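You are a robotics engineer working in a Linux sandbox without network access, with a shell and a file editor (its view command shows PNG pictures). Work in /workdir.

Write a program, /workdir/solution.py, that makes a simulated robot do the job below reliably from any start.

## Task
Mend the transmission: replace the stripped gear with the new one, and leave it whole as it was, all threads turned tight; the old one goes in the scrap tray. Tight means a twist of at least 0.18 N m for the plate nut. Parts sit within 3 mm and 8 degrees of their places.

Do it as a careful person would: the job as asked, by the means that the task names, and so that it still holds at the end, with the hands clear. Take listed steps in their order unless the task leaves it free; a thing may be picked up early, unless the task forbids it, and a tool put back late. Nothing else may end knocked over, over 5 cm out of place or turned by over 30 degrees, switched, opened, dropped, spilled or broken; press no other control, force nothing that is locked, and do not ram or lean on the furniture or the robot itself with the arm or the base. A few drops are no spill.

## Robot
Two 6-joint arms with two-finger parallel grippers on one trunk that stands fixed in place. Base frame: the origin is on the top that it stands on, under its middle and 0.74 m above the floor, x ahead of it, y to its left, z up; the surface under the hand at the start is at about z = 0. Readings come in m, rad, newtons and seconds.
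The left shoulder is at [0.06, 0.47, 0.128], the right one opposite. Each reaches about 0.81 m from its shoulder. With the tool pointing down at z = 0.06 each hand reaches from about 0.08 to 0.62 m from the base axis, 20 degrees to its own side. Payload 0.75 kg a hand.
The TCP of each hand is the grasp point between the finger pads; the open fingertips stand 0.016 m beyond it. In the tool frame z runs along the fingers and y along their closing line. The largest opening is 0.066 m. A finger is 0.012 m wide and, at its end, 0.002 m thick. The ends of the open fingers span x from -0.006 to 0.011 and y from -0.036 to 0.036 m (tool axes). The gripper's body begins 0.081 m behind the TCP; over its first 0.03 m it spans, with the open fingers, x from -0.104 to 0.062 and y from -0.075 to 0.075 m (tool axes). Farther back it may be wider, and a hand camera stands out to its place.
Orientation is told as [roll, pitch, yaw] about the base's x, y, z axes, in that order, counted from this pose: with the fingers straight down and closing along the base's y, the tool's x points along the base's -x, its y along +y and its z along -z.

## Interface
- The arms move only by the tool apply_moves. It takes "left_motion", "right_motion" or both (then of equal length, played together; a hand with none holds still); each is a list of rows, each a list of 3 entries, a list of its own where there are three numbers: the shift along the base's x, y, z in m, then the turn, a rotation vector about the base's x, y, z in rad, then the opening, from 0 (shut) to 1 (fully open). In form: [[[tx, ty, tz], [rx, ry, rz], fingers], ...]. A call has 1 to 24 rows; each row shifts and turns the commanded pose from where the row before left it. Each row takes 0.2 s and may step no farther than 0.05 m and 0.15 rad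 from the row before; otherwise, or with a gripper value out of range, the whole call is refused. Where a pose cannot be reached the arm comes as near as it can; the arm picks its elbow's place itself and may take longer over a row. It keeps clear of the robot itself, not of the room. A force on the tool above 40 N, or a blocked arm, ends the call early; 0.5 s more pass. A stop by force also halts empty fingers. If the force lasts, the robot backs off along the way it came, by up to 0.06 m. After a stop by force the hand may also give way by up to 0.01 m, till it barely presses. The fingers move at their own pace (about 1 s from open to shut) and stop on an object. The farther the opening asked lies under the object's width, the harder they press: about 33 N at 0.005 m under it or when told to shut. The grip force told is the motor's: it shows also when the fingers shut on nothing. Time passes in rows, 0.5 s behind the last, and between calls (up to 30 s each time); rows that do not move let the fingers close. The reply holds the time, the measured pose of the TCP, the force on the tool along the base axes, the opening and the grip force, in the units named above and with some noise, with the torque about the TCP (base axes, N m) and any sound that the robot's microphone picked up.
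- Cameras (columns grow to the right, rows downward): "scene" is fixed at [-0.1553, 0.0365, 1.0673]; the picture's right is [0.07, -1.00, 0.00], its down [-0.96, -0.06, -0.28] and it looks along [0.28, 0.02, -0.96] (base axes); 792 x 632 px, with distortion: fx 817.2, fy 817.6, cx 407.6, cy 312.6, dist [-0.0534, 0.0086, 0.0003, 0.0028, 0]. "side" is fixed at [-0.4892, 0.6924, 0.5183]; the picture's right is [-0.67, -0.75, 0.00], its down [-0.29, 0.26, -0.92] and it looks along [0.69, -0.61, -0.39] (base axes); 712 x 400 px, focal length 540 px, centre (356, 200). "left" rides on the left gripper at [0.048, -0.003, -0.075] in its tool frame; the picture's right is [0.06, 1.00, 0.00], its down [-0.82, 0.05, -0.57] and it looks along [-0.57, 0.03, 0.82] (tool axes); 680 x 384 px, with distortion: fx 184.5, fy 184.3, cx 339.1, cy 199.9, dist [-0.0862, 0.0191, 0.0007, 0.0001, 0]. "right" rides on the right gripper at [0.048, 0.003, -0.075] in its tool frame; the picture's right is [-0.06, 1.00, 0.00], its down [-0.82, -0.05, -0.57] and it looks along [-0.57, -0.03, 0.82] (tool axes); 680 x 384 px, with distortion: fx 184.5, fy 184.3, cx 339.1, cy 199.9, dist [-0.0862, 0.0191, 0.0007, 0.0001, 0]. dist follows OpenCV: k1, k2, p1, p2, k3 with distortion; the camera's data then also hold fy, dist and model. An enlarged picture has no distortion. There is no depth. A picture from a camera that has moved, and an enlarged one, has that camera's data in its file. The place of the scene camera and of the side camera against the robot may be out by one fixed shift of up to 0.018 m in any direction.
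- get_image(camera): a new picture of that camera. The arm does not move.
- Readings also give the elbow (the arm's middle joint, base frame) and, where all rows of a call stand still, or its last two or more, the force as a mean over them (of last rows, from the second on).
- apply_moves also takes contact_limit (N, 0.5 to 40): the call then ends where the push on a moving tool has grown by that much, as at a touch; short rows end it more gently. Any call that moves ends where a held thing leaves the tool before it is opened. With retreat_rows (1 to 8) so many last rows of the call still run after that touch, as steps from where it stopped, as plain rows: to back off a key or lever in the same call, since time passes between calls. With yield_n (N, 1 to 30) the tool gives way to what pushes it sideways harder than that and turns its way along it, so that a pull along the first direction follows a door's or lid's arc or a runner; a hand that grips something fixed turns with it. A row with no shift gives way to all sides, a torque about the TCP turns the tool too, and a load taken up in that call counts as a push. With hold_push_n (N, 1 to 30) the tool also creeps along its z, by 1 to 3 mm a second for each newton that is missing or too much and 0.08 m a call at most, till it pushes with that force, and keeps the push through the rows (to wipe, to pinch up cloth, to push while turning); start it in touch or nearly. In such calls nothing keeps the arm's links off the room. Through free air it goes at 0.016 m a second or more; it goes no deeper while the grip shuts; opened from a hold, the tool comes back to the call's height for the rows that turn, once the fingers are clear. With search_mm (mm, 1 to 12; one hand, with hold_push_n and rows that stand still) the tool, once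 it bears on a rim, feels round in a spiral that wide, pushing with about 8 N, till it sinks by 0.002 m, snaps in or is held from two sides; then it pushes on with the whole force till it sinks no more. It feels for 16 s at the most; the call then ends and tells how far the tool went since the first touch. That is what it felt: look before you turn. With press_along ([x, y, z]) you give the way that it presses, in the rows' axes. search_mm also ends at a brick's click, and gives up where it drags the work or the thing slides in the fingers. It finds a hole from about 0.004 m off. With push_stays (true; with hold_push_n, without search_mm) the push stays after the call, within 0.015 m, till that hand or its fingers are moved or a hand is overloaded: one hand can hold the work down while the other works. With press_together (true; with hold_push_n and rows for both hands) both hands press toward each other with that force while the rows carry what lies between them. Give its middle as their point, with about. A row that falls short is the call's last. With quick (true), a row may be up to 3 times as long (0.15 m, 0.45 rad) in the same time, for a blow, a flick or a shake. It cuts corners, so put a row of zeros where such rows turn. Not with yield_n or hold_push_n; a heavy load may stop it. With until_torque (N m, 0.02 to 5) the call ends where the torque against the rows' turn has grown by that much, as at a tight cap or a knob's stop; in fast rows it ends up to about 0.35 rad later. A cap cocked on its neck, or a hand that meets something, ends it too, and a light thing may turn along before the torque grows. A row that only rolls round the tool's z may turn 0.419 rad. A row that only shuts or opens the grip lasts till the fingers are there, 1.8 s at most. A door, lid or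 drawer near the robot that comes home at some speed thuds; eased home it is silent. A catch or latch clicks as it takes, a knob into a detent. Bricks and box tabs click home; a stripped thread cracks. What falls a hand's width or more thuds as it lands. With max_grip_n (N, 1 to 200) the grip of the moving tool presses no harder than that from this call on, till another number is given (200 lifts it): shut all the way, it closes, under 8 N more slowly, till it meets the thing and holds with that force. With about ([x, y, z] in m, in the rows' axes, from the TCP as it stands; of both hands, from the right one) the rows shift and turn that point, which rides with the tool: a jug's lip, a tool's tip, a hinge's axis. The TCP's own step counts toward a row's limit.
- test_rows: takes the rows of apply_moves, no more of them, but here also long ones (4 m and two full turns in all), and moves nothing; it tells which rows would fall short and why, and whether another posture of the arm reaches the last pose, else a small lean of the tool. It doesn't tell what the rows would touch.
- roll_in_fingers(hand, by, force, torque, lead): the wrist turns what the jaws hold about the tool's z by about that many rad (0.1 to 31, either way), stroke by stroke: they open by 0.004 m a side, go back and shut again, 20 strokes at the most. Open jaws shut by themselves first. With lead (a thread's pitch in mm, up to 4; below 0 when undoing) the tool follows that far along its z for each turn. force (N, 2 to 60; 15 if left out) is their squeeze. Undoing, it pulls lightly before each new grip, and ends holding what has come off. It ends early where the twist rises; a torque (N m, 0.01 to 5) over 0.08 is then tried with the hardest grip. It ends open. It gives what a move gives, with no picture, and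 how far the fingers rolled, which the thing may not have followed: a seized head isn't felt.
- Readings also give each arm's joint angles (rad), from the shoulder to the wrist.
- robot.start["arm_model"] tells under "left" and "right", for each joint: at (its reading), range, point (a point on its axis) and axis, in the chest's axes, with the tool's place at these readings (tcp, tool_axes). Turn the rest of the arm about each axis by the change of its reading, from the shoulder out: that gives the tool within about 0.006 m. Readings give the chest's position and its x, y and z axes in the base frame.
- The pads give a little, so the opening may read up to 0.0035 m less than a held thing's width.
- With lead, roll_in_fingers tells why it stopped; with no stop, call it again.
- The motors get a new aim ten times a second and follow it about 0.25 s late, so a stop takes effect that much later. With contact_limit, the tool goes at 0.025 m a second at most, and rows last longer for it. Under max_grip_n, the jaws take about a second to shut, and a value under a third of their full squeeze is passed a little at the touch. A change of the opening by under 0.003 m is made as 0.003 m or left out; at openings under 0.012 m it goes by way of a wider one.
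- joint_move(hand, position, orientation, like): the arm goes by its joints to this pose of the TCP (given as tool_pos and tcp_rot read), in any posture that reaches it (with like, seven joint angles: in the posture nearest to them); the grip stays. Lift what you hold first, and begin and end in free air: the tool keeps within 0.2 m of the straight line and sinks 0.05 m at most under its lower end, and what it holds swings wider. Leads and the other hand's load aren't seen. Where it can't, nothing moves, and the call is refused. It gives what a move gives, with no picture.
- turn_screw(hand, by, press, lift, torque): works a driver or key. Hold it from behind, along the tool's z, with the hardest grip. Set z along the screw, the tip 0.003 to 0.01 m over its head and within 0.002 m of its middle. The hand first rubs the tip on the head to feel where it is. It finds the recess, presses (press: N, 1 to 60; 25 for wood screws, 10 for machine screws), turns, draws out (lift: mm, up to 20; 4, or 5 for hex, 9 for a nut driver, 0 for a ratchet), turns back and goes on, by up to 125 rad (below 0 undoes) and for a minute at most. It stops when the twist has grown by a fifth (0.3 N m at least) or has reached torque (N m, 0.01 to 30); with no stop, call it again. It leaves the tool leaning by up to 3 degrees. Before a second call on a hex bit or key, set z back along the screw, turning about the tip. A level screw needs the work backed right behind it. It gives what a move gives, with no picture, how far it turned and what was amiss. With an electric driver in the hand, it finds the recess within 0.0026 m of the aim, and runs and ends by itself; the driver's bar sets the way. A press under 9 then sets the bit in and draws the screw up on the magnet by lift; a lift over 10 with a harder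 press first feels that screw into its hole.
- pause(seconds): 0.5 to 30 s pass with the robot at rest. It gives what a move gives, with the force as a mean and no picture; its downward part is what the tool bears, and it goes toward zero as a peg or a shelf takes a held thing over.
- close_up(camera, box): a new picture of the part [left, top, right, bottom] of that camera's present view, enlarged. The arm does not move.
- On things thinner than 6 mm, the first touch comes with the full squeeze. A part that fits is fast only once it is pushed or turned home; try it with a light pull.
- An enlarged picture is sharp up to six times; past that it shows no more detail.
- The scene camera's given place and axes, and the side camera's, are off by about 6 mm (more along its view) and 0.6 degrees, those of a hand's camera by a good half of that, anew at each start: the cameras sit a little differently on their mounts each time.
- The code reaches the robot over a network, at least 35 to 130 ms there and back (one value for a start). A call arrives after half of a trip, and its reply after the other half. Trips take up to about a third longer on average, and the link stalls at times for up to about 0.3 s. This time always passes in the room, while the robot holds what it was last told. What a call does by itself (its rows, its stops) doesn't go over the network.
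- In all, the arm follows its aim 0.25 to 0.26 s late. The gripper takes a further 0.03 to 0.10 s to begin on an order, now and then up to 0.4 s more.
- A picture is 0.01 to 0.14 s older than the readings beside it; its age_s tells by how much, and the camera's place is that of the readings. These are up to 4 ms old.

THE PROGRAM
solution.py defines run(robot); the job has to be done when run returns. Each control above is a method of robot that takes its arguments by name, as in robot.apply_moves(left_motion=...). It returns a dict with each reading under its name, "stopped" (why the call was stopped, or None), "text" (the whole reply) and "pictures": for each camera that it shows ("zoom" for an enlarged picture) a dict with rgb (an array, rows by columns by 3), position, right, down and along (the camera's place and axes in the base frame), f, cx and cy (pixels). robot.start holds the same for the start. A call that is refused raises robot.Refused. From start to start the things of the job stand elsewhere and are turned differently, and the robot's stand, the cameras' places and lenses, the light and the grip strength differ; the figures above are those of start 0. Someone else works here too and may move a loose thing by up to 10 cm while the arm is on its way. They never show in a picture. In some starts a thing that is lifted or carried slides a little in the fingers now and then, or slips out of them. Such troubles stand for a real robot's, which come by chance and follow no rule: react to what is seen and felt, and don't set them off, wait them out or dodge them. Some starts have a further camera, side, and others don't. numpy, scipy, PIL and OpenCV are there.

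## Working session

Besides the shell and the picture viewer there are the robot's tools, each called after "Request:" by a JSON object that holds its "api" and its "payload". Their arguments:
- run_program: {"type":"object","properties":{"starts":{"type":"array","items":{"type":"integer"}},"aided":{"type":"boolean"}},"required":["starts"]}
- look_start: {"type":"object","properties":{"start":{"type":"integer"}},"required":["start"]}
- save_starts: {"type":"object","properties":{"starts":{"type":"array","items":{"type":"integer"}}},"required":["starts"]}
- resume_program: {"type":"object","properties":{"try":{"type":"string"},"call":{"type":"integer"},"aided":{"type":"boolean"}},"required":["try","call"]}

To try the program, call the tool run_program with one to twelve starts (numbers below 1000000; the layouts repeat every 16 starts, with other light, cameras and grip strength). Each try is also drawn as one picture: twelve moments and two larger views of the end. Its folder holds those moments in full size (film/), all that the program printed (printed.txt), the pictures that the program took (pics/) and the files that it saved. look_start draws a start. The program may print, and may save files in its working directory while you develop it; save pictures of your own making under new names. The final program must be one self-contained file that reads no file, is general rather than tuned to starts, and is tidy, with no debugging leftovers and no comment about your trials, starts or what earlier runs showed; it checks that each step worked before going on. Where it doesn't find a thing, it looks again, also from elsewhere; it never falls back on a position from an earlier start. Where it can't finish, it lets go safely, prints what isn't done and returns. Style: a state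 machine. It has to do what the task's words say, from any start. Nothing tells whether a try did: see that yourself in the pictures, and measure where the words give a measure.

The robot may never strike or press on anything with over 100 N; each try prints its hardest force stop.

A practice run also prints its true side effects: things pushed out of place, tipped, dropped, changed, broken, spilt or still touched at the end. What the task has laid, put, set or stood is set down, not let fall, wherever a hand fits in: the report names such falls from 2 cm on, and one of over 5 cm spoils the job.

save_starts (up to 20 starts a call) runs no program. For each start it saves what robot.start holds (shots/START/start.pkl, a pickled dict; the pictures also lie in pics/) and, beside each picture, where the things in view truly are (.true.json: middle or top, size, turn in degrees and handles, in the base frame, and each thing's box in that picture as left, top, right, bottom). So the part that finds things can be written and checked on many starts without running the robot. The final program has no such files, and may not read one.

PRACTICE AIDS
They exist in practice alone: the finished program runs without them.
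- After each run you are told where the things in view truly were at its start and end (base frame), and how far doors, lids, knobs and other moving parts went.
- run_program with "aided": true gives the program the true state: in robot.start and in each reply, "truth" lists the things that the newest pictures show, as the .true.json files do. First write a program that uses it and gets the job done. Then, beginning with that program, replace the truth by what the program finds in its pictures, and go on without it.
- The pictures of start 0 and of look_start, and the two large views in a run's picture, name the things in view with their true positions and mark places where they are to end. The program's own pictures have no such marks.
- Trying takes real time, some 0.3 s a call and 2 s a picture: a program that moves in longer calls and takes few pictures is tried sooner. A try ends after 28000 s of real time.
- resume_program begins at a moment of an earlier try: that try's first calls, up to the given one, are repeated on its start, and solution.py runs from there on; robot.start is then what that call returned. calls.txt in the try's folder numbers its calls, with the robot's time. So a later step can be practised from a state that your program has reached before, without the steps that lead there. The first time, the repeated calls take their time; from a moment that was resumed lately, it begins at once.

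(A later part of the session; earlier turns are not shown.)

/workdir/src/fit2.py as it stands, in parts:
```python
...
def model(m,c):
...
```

View /workdir/pics/a.png

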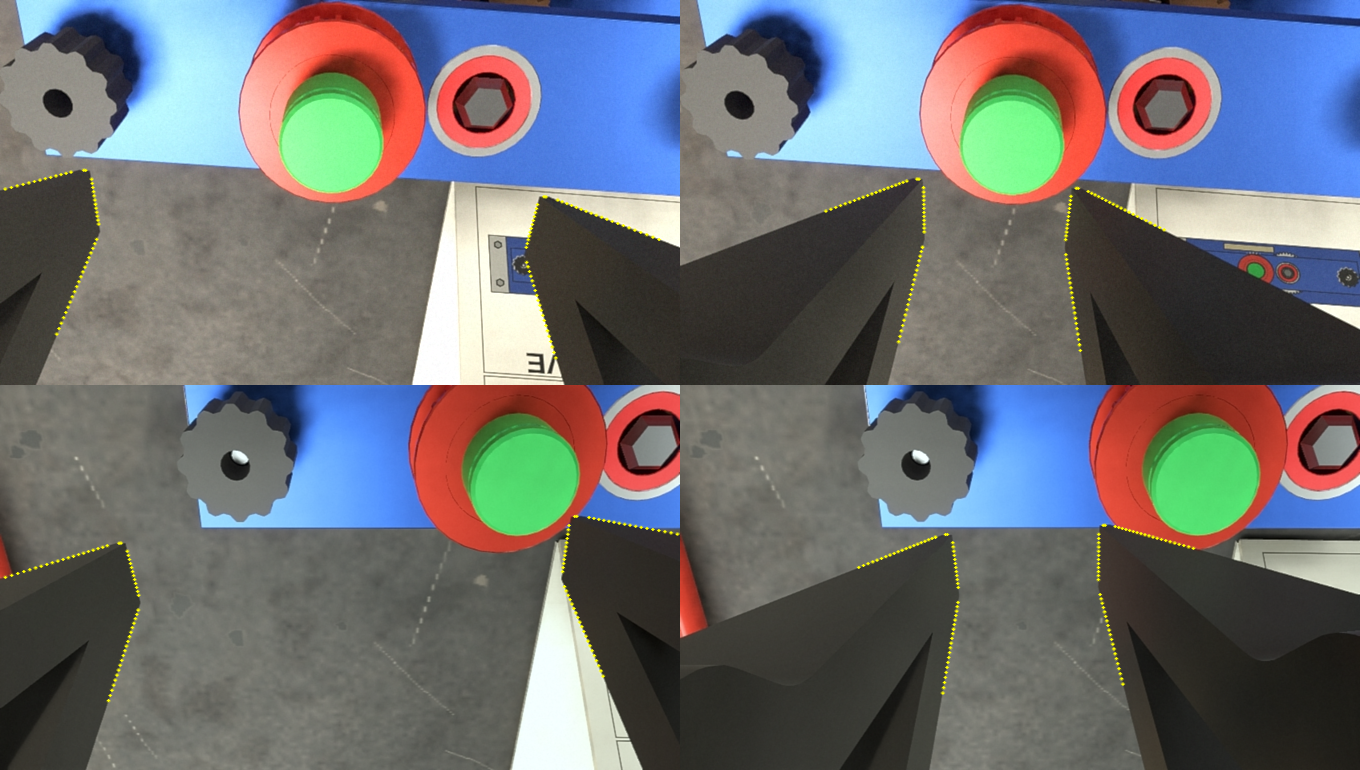

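```bash
cd /workdir; cat > src/a_vision.py <<'E'
import re

import cv2
import numpy as np
from scipy.spatial.transform import Rotation

MM, DEG = 1e-3, np.pi / 180
EX, EY, EZ = np.eye(3)


# --------------------------------------------------------------------------- poses

def frame(p=(0, 0, 0), R=np.eye(3)):
    T = np.eye(4)
    T[:3, :3], T[:3, 3] = R, p
    return T


def rot(w):
    return Rotation.from_rotvec(w).as_matrix()


def rotvec(R):
    return Rotation.from_matrix(R[:3, :3]).as_rotvec()


def upright(p, yaw=0.0):
    return frame(p, rot(yaw * EZ))


def yaw_of(T):
    return np.arctan2(T[1, 0], T[0, 0])


def inv(T):
    return frame(-T[:3, :3].T @ T[:3, 3], T[:3, :3].T)


def apply(T, points):
    return np.asarray(points, float) @ T[:3, :3].T + T[:3, 3]


def nudge(T, x):
    """T turned by x[:3] and shifted by x[3:] in its own axes."""
    return T @ frame(x[3:], rot(x[:3]))


def between(A, B):
    """The nudge that takes A to B."""
    D = inv(A) @ B
    return np.r_[rotvec(D), D[:3, 3]]


def shifted(T, d):
    return frame(T[:3, 3] + d, T[:3, :3])


def adjoint(T):
    """Maps a small nudge of the frame T into the axes and origin that T is given in."""
    R = T[:3, :3]
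    return np.block([[R, np.zeros((3, 3))], [np.cross(T[:3, 3], R.T).T, R]])


def wrap(a, period=2 * np.pi):
    return (a + period / 2) % period - period / 2


def spread(turn, shift):
    """A pose covariance from standard deviations in degrees and millimetres."""
    return np.diag(np.r_[np.ones(3) * turn * DEG, np.ones(3) * shift * MM] ** 2)


# --------------------------------------------------------------------------- pictures

BLUE, RED, GREEN, YELLOW, LIGHT, DARK, ANY = range(7)


def channels(rgb):
    """How blue, red, green, yellow, light and dark each pixel is."""
    r, g, b = np.moveaxis(np.maximum(rgb, 0), -1, 0)
    total = r + g + b + 30
    light = np.log(total) / 3
    return np.stack([1.5 * (b - r) / total, 1.5 * (r - np.maximum(g, b)) / total,
                     3 * (g - np.maximum(r, b)) / total, 2.5 * (np.minimum(r, g) - b) / total,
                     light, -light], -1)


class View:
    """A picture with its camera. Points are given in the camera's axes."""

    def __init__(self, picture):
        self.rgb = picture["rgb"].astype(np.float32)
        self.size = np.array(self.rgb.shape[1::-1])
        u, _, vt = np.linalg.svd(np.array([picture[k] for k in ("right", "down", "along")]).T)
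        self.told = frame(picture["position"], u @ vt)
        self.pose = self.told
        self.f = np.array([picture["f"], picture.get("fy", picture["f"])])
        self.centre = np.array([picture["cx"], picture["cy"]]) - 0.5
        self.dist = picture.get("dist")
        self.covered = np.zeros(self.rgb.shape[:2], np.uint8)

    def project(self, Q):
        xy = Q[..., :2] / np.maximum(Q[..., 2:], 1e-3)
        if self.dist is not None:
            k1, k2, p1, p2, k3 = self.dist
            x, y = xy[..., 0], xy[..., 1]
            r2 = x * x + y * y
            bent = np.minimum(r2, 9.0)
            xy = xy * (1 + bent * (k1 + bent * (k2 + bent * k3)))[..., None] + np.stack(
                [2 * p1 * x * y + p2 * (r2 + 2 * x * x), p1 * (r2 + 2 * y * y) + 2 * p2 * x * y], -1)
        return xy * self.f + self.centre

    def pixel(self, points):
        return self.project(apply(inv(self.pose), points))

    def sample(self, uv, image=None, how=cv2.INTER_CUBIC):
        uv = uv.astype(np.float32)
        return cv2.remap(self.rgb if image is None else image, uv[..., 0], uv[..., 1], how,
                         borderMode=cv2.BORDER_REPLICATE)

    def shows(self, uv, margin=3):
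        inside = ((uv > margin) & (uv < self.size - 1 - margin)).all(-1)
        u, v = np.moveaxis(uv.clip(0, self.size - 1).round().astype(int), -1, 0)
        return inside & (self.covered[v, u] == 0)

    def cover(self, Q, grow=3):
        """Marks the hull of these points as hidden."""
        hull = cv2.convexHull(self.project(Q[Q[:, 2] > 0.005]).clip(-2e4, 2e4).astype(np.int32))
        cv2.fillConvexPoly(self.covered, hull, 1)
        cv2.polylines(self.covered, [hull], True, 1, 2 * grow + 1)


# --------------------------------------------------------------------------- edge models
# An edge model has a row for each point on an edge: the point, the edge's direction, a
# direction toward the edge's inner side, and the channel that is higher on that side.

def line(a, b, inward, channel, n):
    a, b = np.array(a, float), np.array(b, float)
    t = (np.arange(n)[:, None] + 0.5) / n
    return np.c_[a + t * (b - a), np.tile(np.r_[(b - a) / np.linalg.norm(b - a), inward, channel], (n, 1))]


def circle(centre, r, channel, n=32, side=1, arc=(0, 2 * np.pi)):
    a = arc[0] + (np.arange(n) + 0.5) / n * (arc[1] - arc[0])
    out = np.c_[np.cos(a), np.sin(a), 0 * a]
    return np.c_[centre + r * out, np.cross(EZ, out), -side * out, np.full(n, channel)]


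def polygon(corners, channel, n, side=1):
    """The outline of a level polygon whose corners run anticlockwise."""
    return np.vstack([line(a + 0.12 * (b - a), b - 0.12 * (b - a),
                           side * np.cross(EZ, b - a) / np.linalg.norm(b - a), channel, n)
                      for a, b in zip(corners, np.roll(corners, -1, 0))])


def ring(centre, r, n, phase=0.0):
    a = phase + np.arange(n) * 2 * np.pi / n
    return centre + np.c_[r * np.cos(a), r * np.sin(a), 0 * a]


def moved(T, edges):
    R = T[:3, :3].T
    return np.c_[apply(T, edges[:, :3]), edges[:, 3:6] @ R, edges[:, 6:9] @ R, edges[:, 9]]


def unhidden(edges, eye, posts=(), boxes=()):
    """The edges not hidden by upright cylinders (x, y, r, foot, top) or boxes (low, high)."""
    P = edges[:, :3]
    d = eye - P + 1e-9
    hidden = np.zeros(len(P), bool)
    for x, y, r, foot, top in posts:
        t0, t1 = ((foot - P[:, 2]) / d[:, 2]).clip(0.002), (top - P[:, 2]) / d[:, 2]
        q = P[:, :2] - [x, y]
        t = (-(q * d[:, :2]).sum(1) / (d[:, :2] ** 2).sum(1)).clip(t0, np.maximum(t0, t1))
        hidden |= (t1 > t0) & (np.linalg.norm(q + t[:, None] * d[:, :2], axis=1) < r)
    for low, high in boxes:
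        a, b = (low - P) / d, (high - P) / d
        hidden |= np.maximum(np.minimum(a, b).max(1), 0.003) < np.maximum(a, b).min(1)
    return edges[~hidden]


def in_picture(view, pose, edges):
    """Pixels of the edge points, with their directions and outward normals in the picture."""
    Q = moved(pose, edges)
    uv = view.project(Q[:, :3])
    along = view.project(Q[:, :3] + 1e-4 * Q[:, 3:6]) - uv
    along /= np.linalg.norm(along, axis=1, keepdims=True) + 1e-12
    normal = np.c_[-along[:, 1], along[:, 0]]
    inward = view.project(Q[:, :3] + 1e-4 * Q[:, 6:9]) - uv
    return uv, along, -normal * np.sign((normal * inward).sum(1) + 1e-12)[:, None]


def find_edges(view, uv, along, normal, channel, reach):
    """For each point, how far along its normal the picture shows that kind of edge (or NaN)."""
    s = np.arange(-np.ceil(reach) - 2, np.ceil(reach) + 2.01, 0.5)
    across = uv[:, None] + s[None, :, None] * normal[:, None]
    profile = sum(view.sample(across + k * along[:, None]) for k in (-1, 0, 1)) / 3
    slope = np.linalg.norm(profile[:, 2:] - profile[:, :-2], axis=2)[:, 2:-2]
    level = channels(profile)
    step = level[:, :-6] - level[:, 6:]
    step = np.concatenate([step, np.abs(step).max(-1, keepdims=True)], -1)
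    step = np.take_along_axis(step, channel[:, None, None], 2)[..., 0]
    s = s[3:-3]
    peak = np.zeros(slope.shape, bool)
    peak[:, 1:-1] = (slope[:, 1:-1] >= slope[:, :-2]) & (slope[:, 1:-1] > slope[:, 2:])
    score = np.where(peak & (step > 0.035), np.sqrt(step.clip(0, 0.25) * slope), 0)
    score = score * np.exp(-0.5 * (s / reach) ** 2)
    i, k = np.arange(len(uv)), score.argmax(1).clip(1, len(s) - 2)
    a, b, c = slope[i, k - 1], slope[i, k], slope[i, k + 1]
    return np.where(score[i, k] > 0, s[k] + 0.25 * (a - c) / np.minimum(a - 2 * b + c, -1e-6), np.nan)


class Fit:
    """A model's pose in a camera's axes, refined on the picture's edges from a first guess.

    model(eye) gives the edges that show from the point eye. The prior is a pose and its
    covariance. Afterwards share tells what part of the edges was found where it should be,
    and info how well the picture alone fixes the pose.
    """

    def __init__(self, view, model, prior, cov, guess=None, reaches=(6, 4, 3, 2, 2), noise=1.0):
        self.view, self.pose = view, prior if guess is None else guess
        self.share, self.count, self.info = 0.0, 0, np.zeros((6, 6))
        stiffness = np.linalg.inv(cov)
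        for reach in reaches:
            edges = model(inv(self.pose)[:3, 3])
            uv, along, normal = in_picture(view, self.pose, edges)
            seen = view.shows(uv)
            self.edges = edges = edges[seen]
            if len(edges) < 8:
                self.share, self.count = 0.0, 0
                break
            offset = find_edges(view, uv[seen], along[seen], normal[seen], edges[:, 9].astype(int), reach)
            ok = ~np.isnan(offset)
            P, n = edges[ok, :3], normal[seen][ok]
            target = uv[seen][ok] + offset[ok, None] * n
            for _ in range(3):
                Q = apply(self.pose, P)
                miss = ((view.project(Q) - target) * n).sum(1)
                g = np.c_[n * view.f, -(n * view.f * Q[:, :2]).sum(1) / Q[:, 2]] / Q[:, 2:] @ self.pose[:3, :3]
                J = np.c_[np.cross(P, g), g]
                weight = (1 + (miss / (0.35 * reach)) ** 2) ** -2 / noise ** 2
                self.info = J.T @ (weight[:, None] * J)
                pull = J.T @ (weight * miss) + stiffness @ between(prior, self.pose)
                self.pose = nudge(self.pose, -np.linalg.solve(self.info + stiffness, pull))
            self.good = np.zeros(len(edges), bool)
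            self.good[ok] = np.abs(miss) < 0.35 * reaches[-1]
            self.count = int(self.good.sum())
            self.share = self.count / len(edges)
        off = between(prior, self.pose)
        self.strain = off @ stiffness @ off
        self.cov = np.linalg.inv(self.info + stiffness)


def rough_pose(view, model, prior, cov, rng):
    """A pose drawn from a wide prior and narrowed down until the model's contrasts show."""
    maps = channels(cv2.GaussianBlur(view.rgb, (0, 0), 1.0))
    mean, shape = np.zeros(6), cov
    for _ in range(12):
        pose = nudge(prior, mean)
        edges = model(inv(pose)[:3, 3])
        edges = edges[edges[:, 9] != ANY]
        edges = edges[::max(1, len(edges) // 160)]
        normal, channel = in_picture(view, pose, edges)[2], edges[:, 9].astype(int)
        x = rng.multivariate_normal(mean, shape, 400, method="cholesky")
        points = np.einsum("kij,nj->kni", rot(x[:, :3]), edges[:, :3]) + x[:, None, 3:]
        uv = view.project(apply(prior, points))
        gap = np.clip(0.6 * np.median(((uv - uv.mean(0)) * normal).sum(-1).std(0)), 1.5, 12)
        inner, outer = (maps[p[..., 1], p[..., 0], channel] for p in (
            (uv + k * gap * normal).clip(0, view.size - 1).round().astype(int) for k in (-1, 1)))
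        score = ((inner - outer).clip(-0.05, 0.25) * view.shows(uv)).sum(1)
        best = x[np.argsort(-score)[:30]]
        mean, shape = best.mean(0), 0.75 * np.cov(best.T) + 0.25 * shape
    return nudge(prior, mean)


def search_fit(view, model, prior, cov, enough, tries=6, **options):
    """The best of several fits: from the prior itself, then from rough searches round it."""
    rng = np.random.default_rng(0)
    best = Fit(view, model, prior, cov, **options)
    for _ in range(tries):
        if best.share >= enough:
            break
        fit = Fit(view, model, prior, cov, rough_pose(view, model, prior, cov, rng), **options)
        if fit.count - fit.strain > best.count - best.strain:
            best = fit
    return best
E
cat > src/exp2.py <<'E'
import pickle,time
TOOL_DOWN=np.diag([-1.,1,-1])
RIG=upright([.14,.06,0])
def tool(p,yaw=0.): return frame(p,rot(yaw*EZ)@TOOL_DOWN)
def finger_edges(w,x0=.0025):
    E=[]
    for s in(-1,1):
        A=np.array([x0+.005,s*(w/2-.0001),.016]);B=A-[.01,0,0];C=A+[0,s*.0016,0]
        d1=np.array([.192,s*.466,-1]);d2=np.array([-.354,s*.099,-1])
        E+=[line(A-[.001,0,0],B+[.001,0,0],[0,s,0],DARK,16),line(C+d1*.001,C+d1*.018,[-1,0,0],DARK,20),line(B+d2*.001,B+d2*.018,[0,s,0],DARK,20)]
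    return np.vstack(E)
def rig0(eye):
    E=[line([.022,-.1,.117],[.022,.1,.117],-EX,BLUE,60),line([-.022,-.1,.117],[-.022,.1,.117],EX,LIGHT,60),
       circle([0,-.0242,.1353],.0212,RED),circle([0,-.0242,.151],.011,GREEN,12,arc=(-1.1,1.1)),circle([0,.0138,.1175],.0142,BLUE,side=-1),circle([0,.0138,.1175],.0118,RED),
       line([-.0368,-.1,.0645],[-.0368,.1,.0645],EX,BLUE,50)]
    for s in(-1,1): E+=[line([-.022,s*.1,.117],[.022,s*.1,.117],-s*EY,BLUE,14),circle([0,s*.086,.1373],.00307,DARK,10),line([-.036,s*.1012,.066],[.036,s*.1012,.066],-s*EY,BLUE,20)]
    return unhidden(np.vstack(E),eye,[(0,-.024,.0205,.117,.1345),(0,-.024,.010,.135,.150),(0,.086,.013,.117,.136),(0,-.086,.013,.117,.136)],[(np.array([-.0215,-.0995,.108]),np.array([.0215,.0995,.1165]))])
MOUNT={'left':frame([.048,-.0028,-.0745],rot([-0.4899,-0.461,1.4595])),'right':frame([.048,.0028,-.0745],rot([-0.4689,-0.4972,1.5745]))}
DATA=[]
class H:
    def __init__(s,robot,side):
        s.robot=robot;s.side=side;s.o=robot.start;s.am=robot.start.get('arm_model',{}).get(side);s.cmd=s.read();s.g=1.;s.dq=np.zeros(6);s.mount=MOUNT[side]
    def __getitem__(s,k): return s.o[s.side+'_'+k]
    def read(s): return frame(s['tool_pos'],Rotation.from_euler('xyz',s['tcp_rot']).as_matrix()@TOOL_DOWN)
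    def jac(s,T):
        am=s.am;q=s['joint angles'];R=np.eye(3);t=np.zeros(3);A=[];P=[]
        for j in (0,1,3,4,5,6):
            a=np.array(am['axis'][j]);a/=np.linalg.norm(a);p=np.array(am['point'][j]);A.append(R@a);P.append(R@p+t+[0,0,.128])
            r=rot(a*(q[j]-am['at'][j]));t=R@(p-r@p)+t;R=R@r
        A=np.array(A);P=np.array(P);return np.vstack([T[:3,:3].T@A.T,T[:3,:3].T@np.cross(A,T[:3,3]-P).T])
    def true(s):
        T=s.read();return nudge(T,s.jac(T)@s.dq)
    def note(s,o,tag):
        s.o=o;T=s.true()
        ex=[l for l in o['text'].split('\n') if not l.startswith(('left_','right_','chest','time','left joints','right joints'))]
        print(s.robot._n,s.side,tag,'t',o['time_s'],'true',(T[:3,3]*1e3).round(1),(rotvec(T[:3,:3]@TOOL_DOWN)/DEG).round(1),'lag',((s.cmd[:3,3]-s['tool_pos'])*1e3).round(1),'F',s['contact_force'],'M',s['moment'],'w',s['width'],s['finger_force'],o['stopped'],ex or '')
        return ex
    def step(s,d=(0,0,0),w=(0,0,0),g=None,v=.03,still=0,tag='',**k):
        d=np.array(d,float);w=np.array(w,float);s.g=s.g if g is None else g
        n=int(max(1,np.ceil(np.linalg.norm(d)/v),np.ceil(np.linalg.norm(w)/.14)))
        rows=[[list(d/n),list(w/n),s.g]]*n+[[[0,0,0],[0,0,0],s.g]]*still
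        s.cmd=frame(s.cmd[:3,3]+d,rot(w)@s.cmd[:3,:3])
        while rows:
            o=s.robot.apply_moves(**{s.side+'_motion':rows[:24]},**k);rows=rows[24:]
            ex=s.note(o,'step '+tag)
            if o['stopped'] or 'short' in o['text']: s.cmd=s.read();break
    def go(s,T,**k):
        goal=T@inv(s.true())@s.read() if False else T@inv(inv(s.read())@s.true())
        s.step(goal[:3,3]-s.cmd[:3,3],rotvec(goal[:3,:3]@s.cmd[:3,:3].T),tag='go %s'%(T[:3,3]*1e3).round(1),**k)
    def settle(s,T,n=5,tol=.0007):
        for i in range(n):
            N=s.true();d=T[:3,3]-N[:3,3];w=rotvec(T[:3,:3]@N[:3,:3].T)
            if np.linalg.norm(d)<tol and np.linalg.norm(w)<.01: break
            s.step(d*.8,w*.6,still=1,tag='settle')
    def shot(s,box,tag=''):
        p=s.robot.close_up(camera=s.side,box=box)['pictures']['zoom'];v=View(p)
        v.pose=s.true()@s.mount
        DATA.append(dict(tag=tag,side=s.side,pic=p,true=s.true(),read=s.read(),mount=s.mount,w=s['width'],q=s['joint angles']));return v
    def calibrate(s):
        v=s.shot([250,120,430,222],'finger');f=search_fit(v,lambda e:finger_edges(s['width']),inv(s.mount),adjoint(s.mount)@spread(.25,3.5)@adjoint(s.mount).T,.8)
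        s.mount=inv(f.pose);print('fingers',f.share,between(MOUNT[s.side],s.mount).round(4))
        v=s.shot([120,0,560,248],'rig');A=adjoint(inv(RIG)@s.true())
        f=search_fit(v,rig0,inv(v.pose)@RIG,A@spread(3,6)@A.T,.8,12)
        T=RIG@inv(f.pose)@inv(s.mount);s.dq=np.linalg.solve(s.jac(s.read()),between(s.read(),T));print('rig',f.share,f.count,(s.dq/DEG).round(2))
def szoom(robot,cam,p,h,tag='',pics={}):
    if 'scene' in robot.start.get('pictures',{}) and not pics: pics.update(robot.start['pictures'])
    v=View(pics[cam]);u=v.pixel(p);r=h*v.f[0]/np.linalg.norm(p-v.pose[:3,3]);W,Hh=v.size
    z=robot.close_up(camera=cam,box=[int(max(0,u[0]-r)),int(max(0,u[1]-r*Hh/W)),int(min(W,u[0]+r)),int(min(Hh,u[1]+r*Hh/W))])['pictures']['zoom']
    DATA.append(dict(tag=tag,side=cam,pic=z))
WIDE=[120,0,560,248];NEAR=[240,100,440,213]
def take(h,name,y,zfoot,ztip,width,yaw,lift,park,parkyaw=None,nut=False):
    print('=====',name)
    P=np.array([.14,y,ztip+.016]);op=min(1,(width+.014)/.066)
    h.go(tool([.14,y,.19],yaw),g=op);h.go(tool([.14,y,.19],yaw));h.settle(tool([.14,y,.19],yaw),3);h.shot(WIDE,name+' above');h.shot([240,60,440,173],name+' above zoom')
    h.go(tool(P+[0,0,.015],yaw),v=.015);h.settle(tool(P+[0,0,.015],yaw),2);h.go(tool(P,yaw),v=.005);h.settle(tool(P,yaw));h.shot(NEAR,name+' at')
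    if nut:
        for i in range(3):
            o=h.robot.roll_in_fingers(hand=h.side,by=-31 if True else 31,force=20,lead=-1.0,torque=1.0);h.note(o,'roll');h.cmd=h.read()
            szoom(h.robot,'scene',P,.06,name+' rolled')
            if h['width']<width+.002: break
        h.g=0.
    else:
        h.step(g=0.,still=3,tag='close')
    h.shot(NEAR,name+' gripped');szoom(h.robot,'scene',P,.06,name+' gripped')
    h.step([0,0,.01],v=.002,tag='lift');h.step([0,0,.01],v=.003,tag='lift')
    N=h.true();h.go(tool([.14,y,lift],yaw),v=.006);h.shot(NEAR,name+' held');h.shot(WIDE,name+' held wide');szoom(h.robot,'scene',P,.06,name+' off')
    parkyaw=yaw if parkyaw is None else parkyaw
    h.go(tool([*park,lift],parkyaw));z=ztip+.016-zfoot
    h.go(tool([*park,z+.02],parkyaw));h.go(tool([*park,z+.01],parkyaw),v=.005);h.step([0,0,-.02],v=.004,contact_limit=6,tag='down');h.step(g=op,still=2,tag='open')
    h.shot(NEAR,name+' laid');h.step([0,0,.04],v=.015);h.shot([240,60,440,173],name+' lying');h.go(tool([*park,.19],parkyaw))
def run(robot):
    np.set_printoptions(suppress=True)
    L,R=H(robot,'left'),H(robot,'right');szoom(robot,'scene',np.array([.14,.06,.1]),.13,'start')
    try:
        L.go(tool([.1,.25,.25],-90*DEG));R.go(tool([.14,.0,.2]));R.calibrate()
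        take(R,'keeper',.0358,.136,.139,.022,90*DEG,.19,[.0,-.15])
        take(R,'pulley',.0358,.117,.119,.042,90*DEG,.19,[.0,-.23])
        take(R,'nutR',-.026,.117,.125,.025,90*DEG,.18,[.0,-.30],nut=True)
        R.go(tool([.1,-.25,.25],90*DEG));L.go(tool([.14,.06,.2]));L.calibrate()
        take(L,'nutL',.146,.117,.125,.025,-90*DEG,.18,[.0,.17],nut=True)
    finally:
        pickle.dump(DATA,open('data.pkl','wb'))
        for h in(L,R): h.robot=None
        pickle.dump([L.__dict__,R.__dict__],open('state.pkl','wb'))
E
cat src/a_vision.py src/exp2.py > solution.py
```

```text
(no output)
```

Request:
{"api": "run_program", "payload": {"starts": [1]}}

```text
start 1: the program ran to its end; ended at 444 s after 158 calls; force stops 0; side effects: none; picture: runs/005_start1/film.png
truly, at the start (base frame, m): lower sleeve middle [0.14, 0.036, 0.077], turned -90.0 degrees; new gear middle [0.131, 0.242, 0.006], turned -10.0 degrees; brass pinion middle [0.14, 0.074, 0.094], turned -90.0 degrees; output gear middle [0.14, 0.036, 0.09], turned -90.0 degrees; bearing plate middle [0.14, 0.06, 0.112], turned -90.0 degrees; output pulley middle [0.14, 0.036, 0.126], turned -90.0 degrees; plate nut middle [0.14, 0.146, 0.127], turned -90.0 degrees; plate nut middle [0.14, -0.026, 0.127], turned -90.0 degrees; shaft keeper middle [0.14, 0.036, 0.144], turned -90.0 degrees; stripped gear middle [0.14, 0.074, 0.076], turned -90.0 degrees; scrap tray top [0.225, -0.22, 0.004], turned -90.0 degrees; leaflet middle [0.292, 0.328, 0.133], turned -90.0 degrees; scrap tray middle [0.225, -0.22, 0.013], turned -90.0 degrees; pine blank middle [0.4, -0.24, 0.01], turned 91.0 degrees; cordless driver middle [0.533, 0.187, 0.028], turned 90.0 degrees; driver chuck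 middle [0.45, 0.281, 0.028], turned to 0.0 degrees (shut 0.0, open 360.0)
truly, at the end (base frame, m): lower sleeve middle [0.14, 0.036, 0.077], turned -90.0 degrees; new gear middle [0.131, 0.242, 0.006], turned -10.0 degrees; brass pinion middle [0.14, 0.074, 0.094], turned -90.0 degrees; output gear middle [0.14, 0.036, 0.09], turned -90.0 degrees; bearing plate middle [0.14, 0.06, 0.112], turned -90.0 degrees; output pulley middle [0.005, -0.237, 0.009], turned -90.0 degrees; plate nut middle [0.002, 0.169, 0.01], turned -112.0 degrees; plate nut middle [0.14, -0.026, 0.127], turned 103.0 degrees; shaft keeper middle [0.003, -0.159, 0.008], turned -90.0 degrees; stripped gear middle [0.14, 0.074, 0.076], turned -90.0 degrees; scrap tray top [0.225, -0.22, 0.004], turned -90.0 degrees; scrap tray middle [0.225, -0.22, 0.013], turned -90.0 degrees; leaflet middle [0.292, 0.328, 0.133], turned -90.0 degrees; pine blank middle [0.4, -0.24, 0.01], turned 91.0 degrees; pine blank middle [0.4, -0.35, 0.01], turned 83.0 degrees
truly, parts that move: driver chuck turns from 0 (shut) to 360 (open) degrees: 0 at the start, 0 to 0 on the way, 0 at the end; wood screw turns from 0 (shut) to 3240 (open) degrees: 0 at the start, 0 to 0 on the way, 0 at the end; wood screw turns from 0 (shut) to 3240 (open) degrees: 0 at the start, 0 to 0 on the way, 0 at the end
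None 
137 left roll t 263.3 true [140.  145.6 143.1] [ 0.5 -0.4 86.1] lag [-0.8 -3.2 -5.2] F [-0.6, 2.5, -0.4] M [-0.15, -0.09, 0.03] w 0.0582 0.1 None ['fingers rolled: -15.533', 'strokes: 6']
139 left roll t 351.4 true [139.8 145.2 146.3] [ 0.8 -0.5 74.5] lag [ 0.2  0.4 -3.3] F [-0.5, 2.2, -1.7] M [-0.19, -0.1, -0.03] w 0.0659 0.1 None ['fingers rolled: -15.533', 'strokes: 6']
141 left roll t 425.4 true [139.9 145.  148.6] [ 0.8 -0.4 73.9] lag [-0.1  0.2 -2.2] F [-0.4, 1.7, -1.5] M [-0.23, -0.05, 0.04] w 0.0358 0.1 None ['fingers rolled: -15.708', 'strokes: 6']
145 left step lift t 427.1 true [139.9 145.8 152.2] [ 1.2 -0.6 74. ] lag [ 0.1 -0.7  6.3] F [0.7, -1.3, -3.9] M [-0.23, -0.05, 0.0] w 0.0224 33.4 None 
146 left step lift t 428.5 true [139.7 146.6 160.9] [ 1.8 -0.8 74. ] lag [ 0.4 -1.5  7.6] F [0.1, 0.2, -4.3] M [-0.21, -0.07, 0.04] w 0.0224 33.3 None 
147 left step go [140. 146. 180.] t 433.2 true [151.5 138.3 176.5] [  7.7  -1.9 -89.5] lag [-1.9  1.7  4.7] F [1.0, -4.5, -0.1] M [-0.05, -0.06, 0.01] w 0.0224 33.1 None 
151 left step go [  0. 170. 180.] t 435.1 true [  2.4 165.4 177.2] [  0.8   0.9 -90.4] lag [-3.4  3.9  1.9] F [-0.8, -5.9, 1.8] M [0.14, -0.06, -0.07] w 0.0224 32.8 None 
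152 left step go [  0. 170.  44.] t 436.7 true [ -0.3 168.9  47.3] [  0.3   1.8 -91.6] lag [-1.7  1.4 -3.9] F [0.4, -0.8, 3.0] M [0.15, -0.08, -0.05] w 0.0224 33.4 None 
153 left step go [  0. 170.  34.] t 437.6 true [  0.9 168.7  37.4] [  0.3   1.5 -90.2] lag [-1.4  1.2 -3.5] F [0.1, -1.2, 2.2] M [0.19, 0.03, 0.02] w 0.0224 33.3 None 
154 left step down t 439.3 true [  0.9 168.4  25.7] [  0.2   1.3 -90.1] lag [ -1.7   1.6 -11.8] F [0.1, 0.1, 0.4] M [-0.27, 0.05, 0.02] w 0.0224 32.9 stopped in row 5 (left hand): the force on the tool changed by as much as was asked; the commanded pose now lies on the row's line, as far along as the tool got ["stopped in row 5 (left hand): the force on the tool changed by as much as was asked; the commanded pose now lies on the row's line, as far along as the tool got"]
155 left step open t 440.8 true [  0.4 170.8  26.2] [  0.9   1.6 -90. ] lag [ 0.6 -2.5 -0.5] F [0.6, 0.7, 0.8] M [0.02, 0.03, -0.01] w 0.0394 0.0 None 
157 left step  t 442.0 true [  1.9 174.9  60. ] [  1.9   1.9 -89.7] lag [ 0.2 -6.7  5.8] F [1.1, -0.7, -5.0] M [-0.2, 0.04, 0.03] w 0.0394 0.0 None 
159 left step go [  0. 170. 190.] t 443.6 true [  1.2 172.3 183.3] [  1.5   0.2 -88.7] lag [ 0.4 -2.5  7.1] F [0.1, -0.7, -4.1] M [-0.15, 0.07, 0.02] w 0.0394 0.0 None
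```

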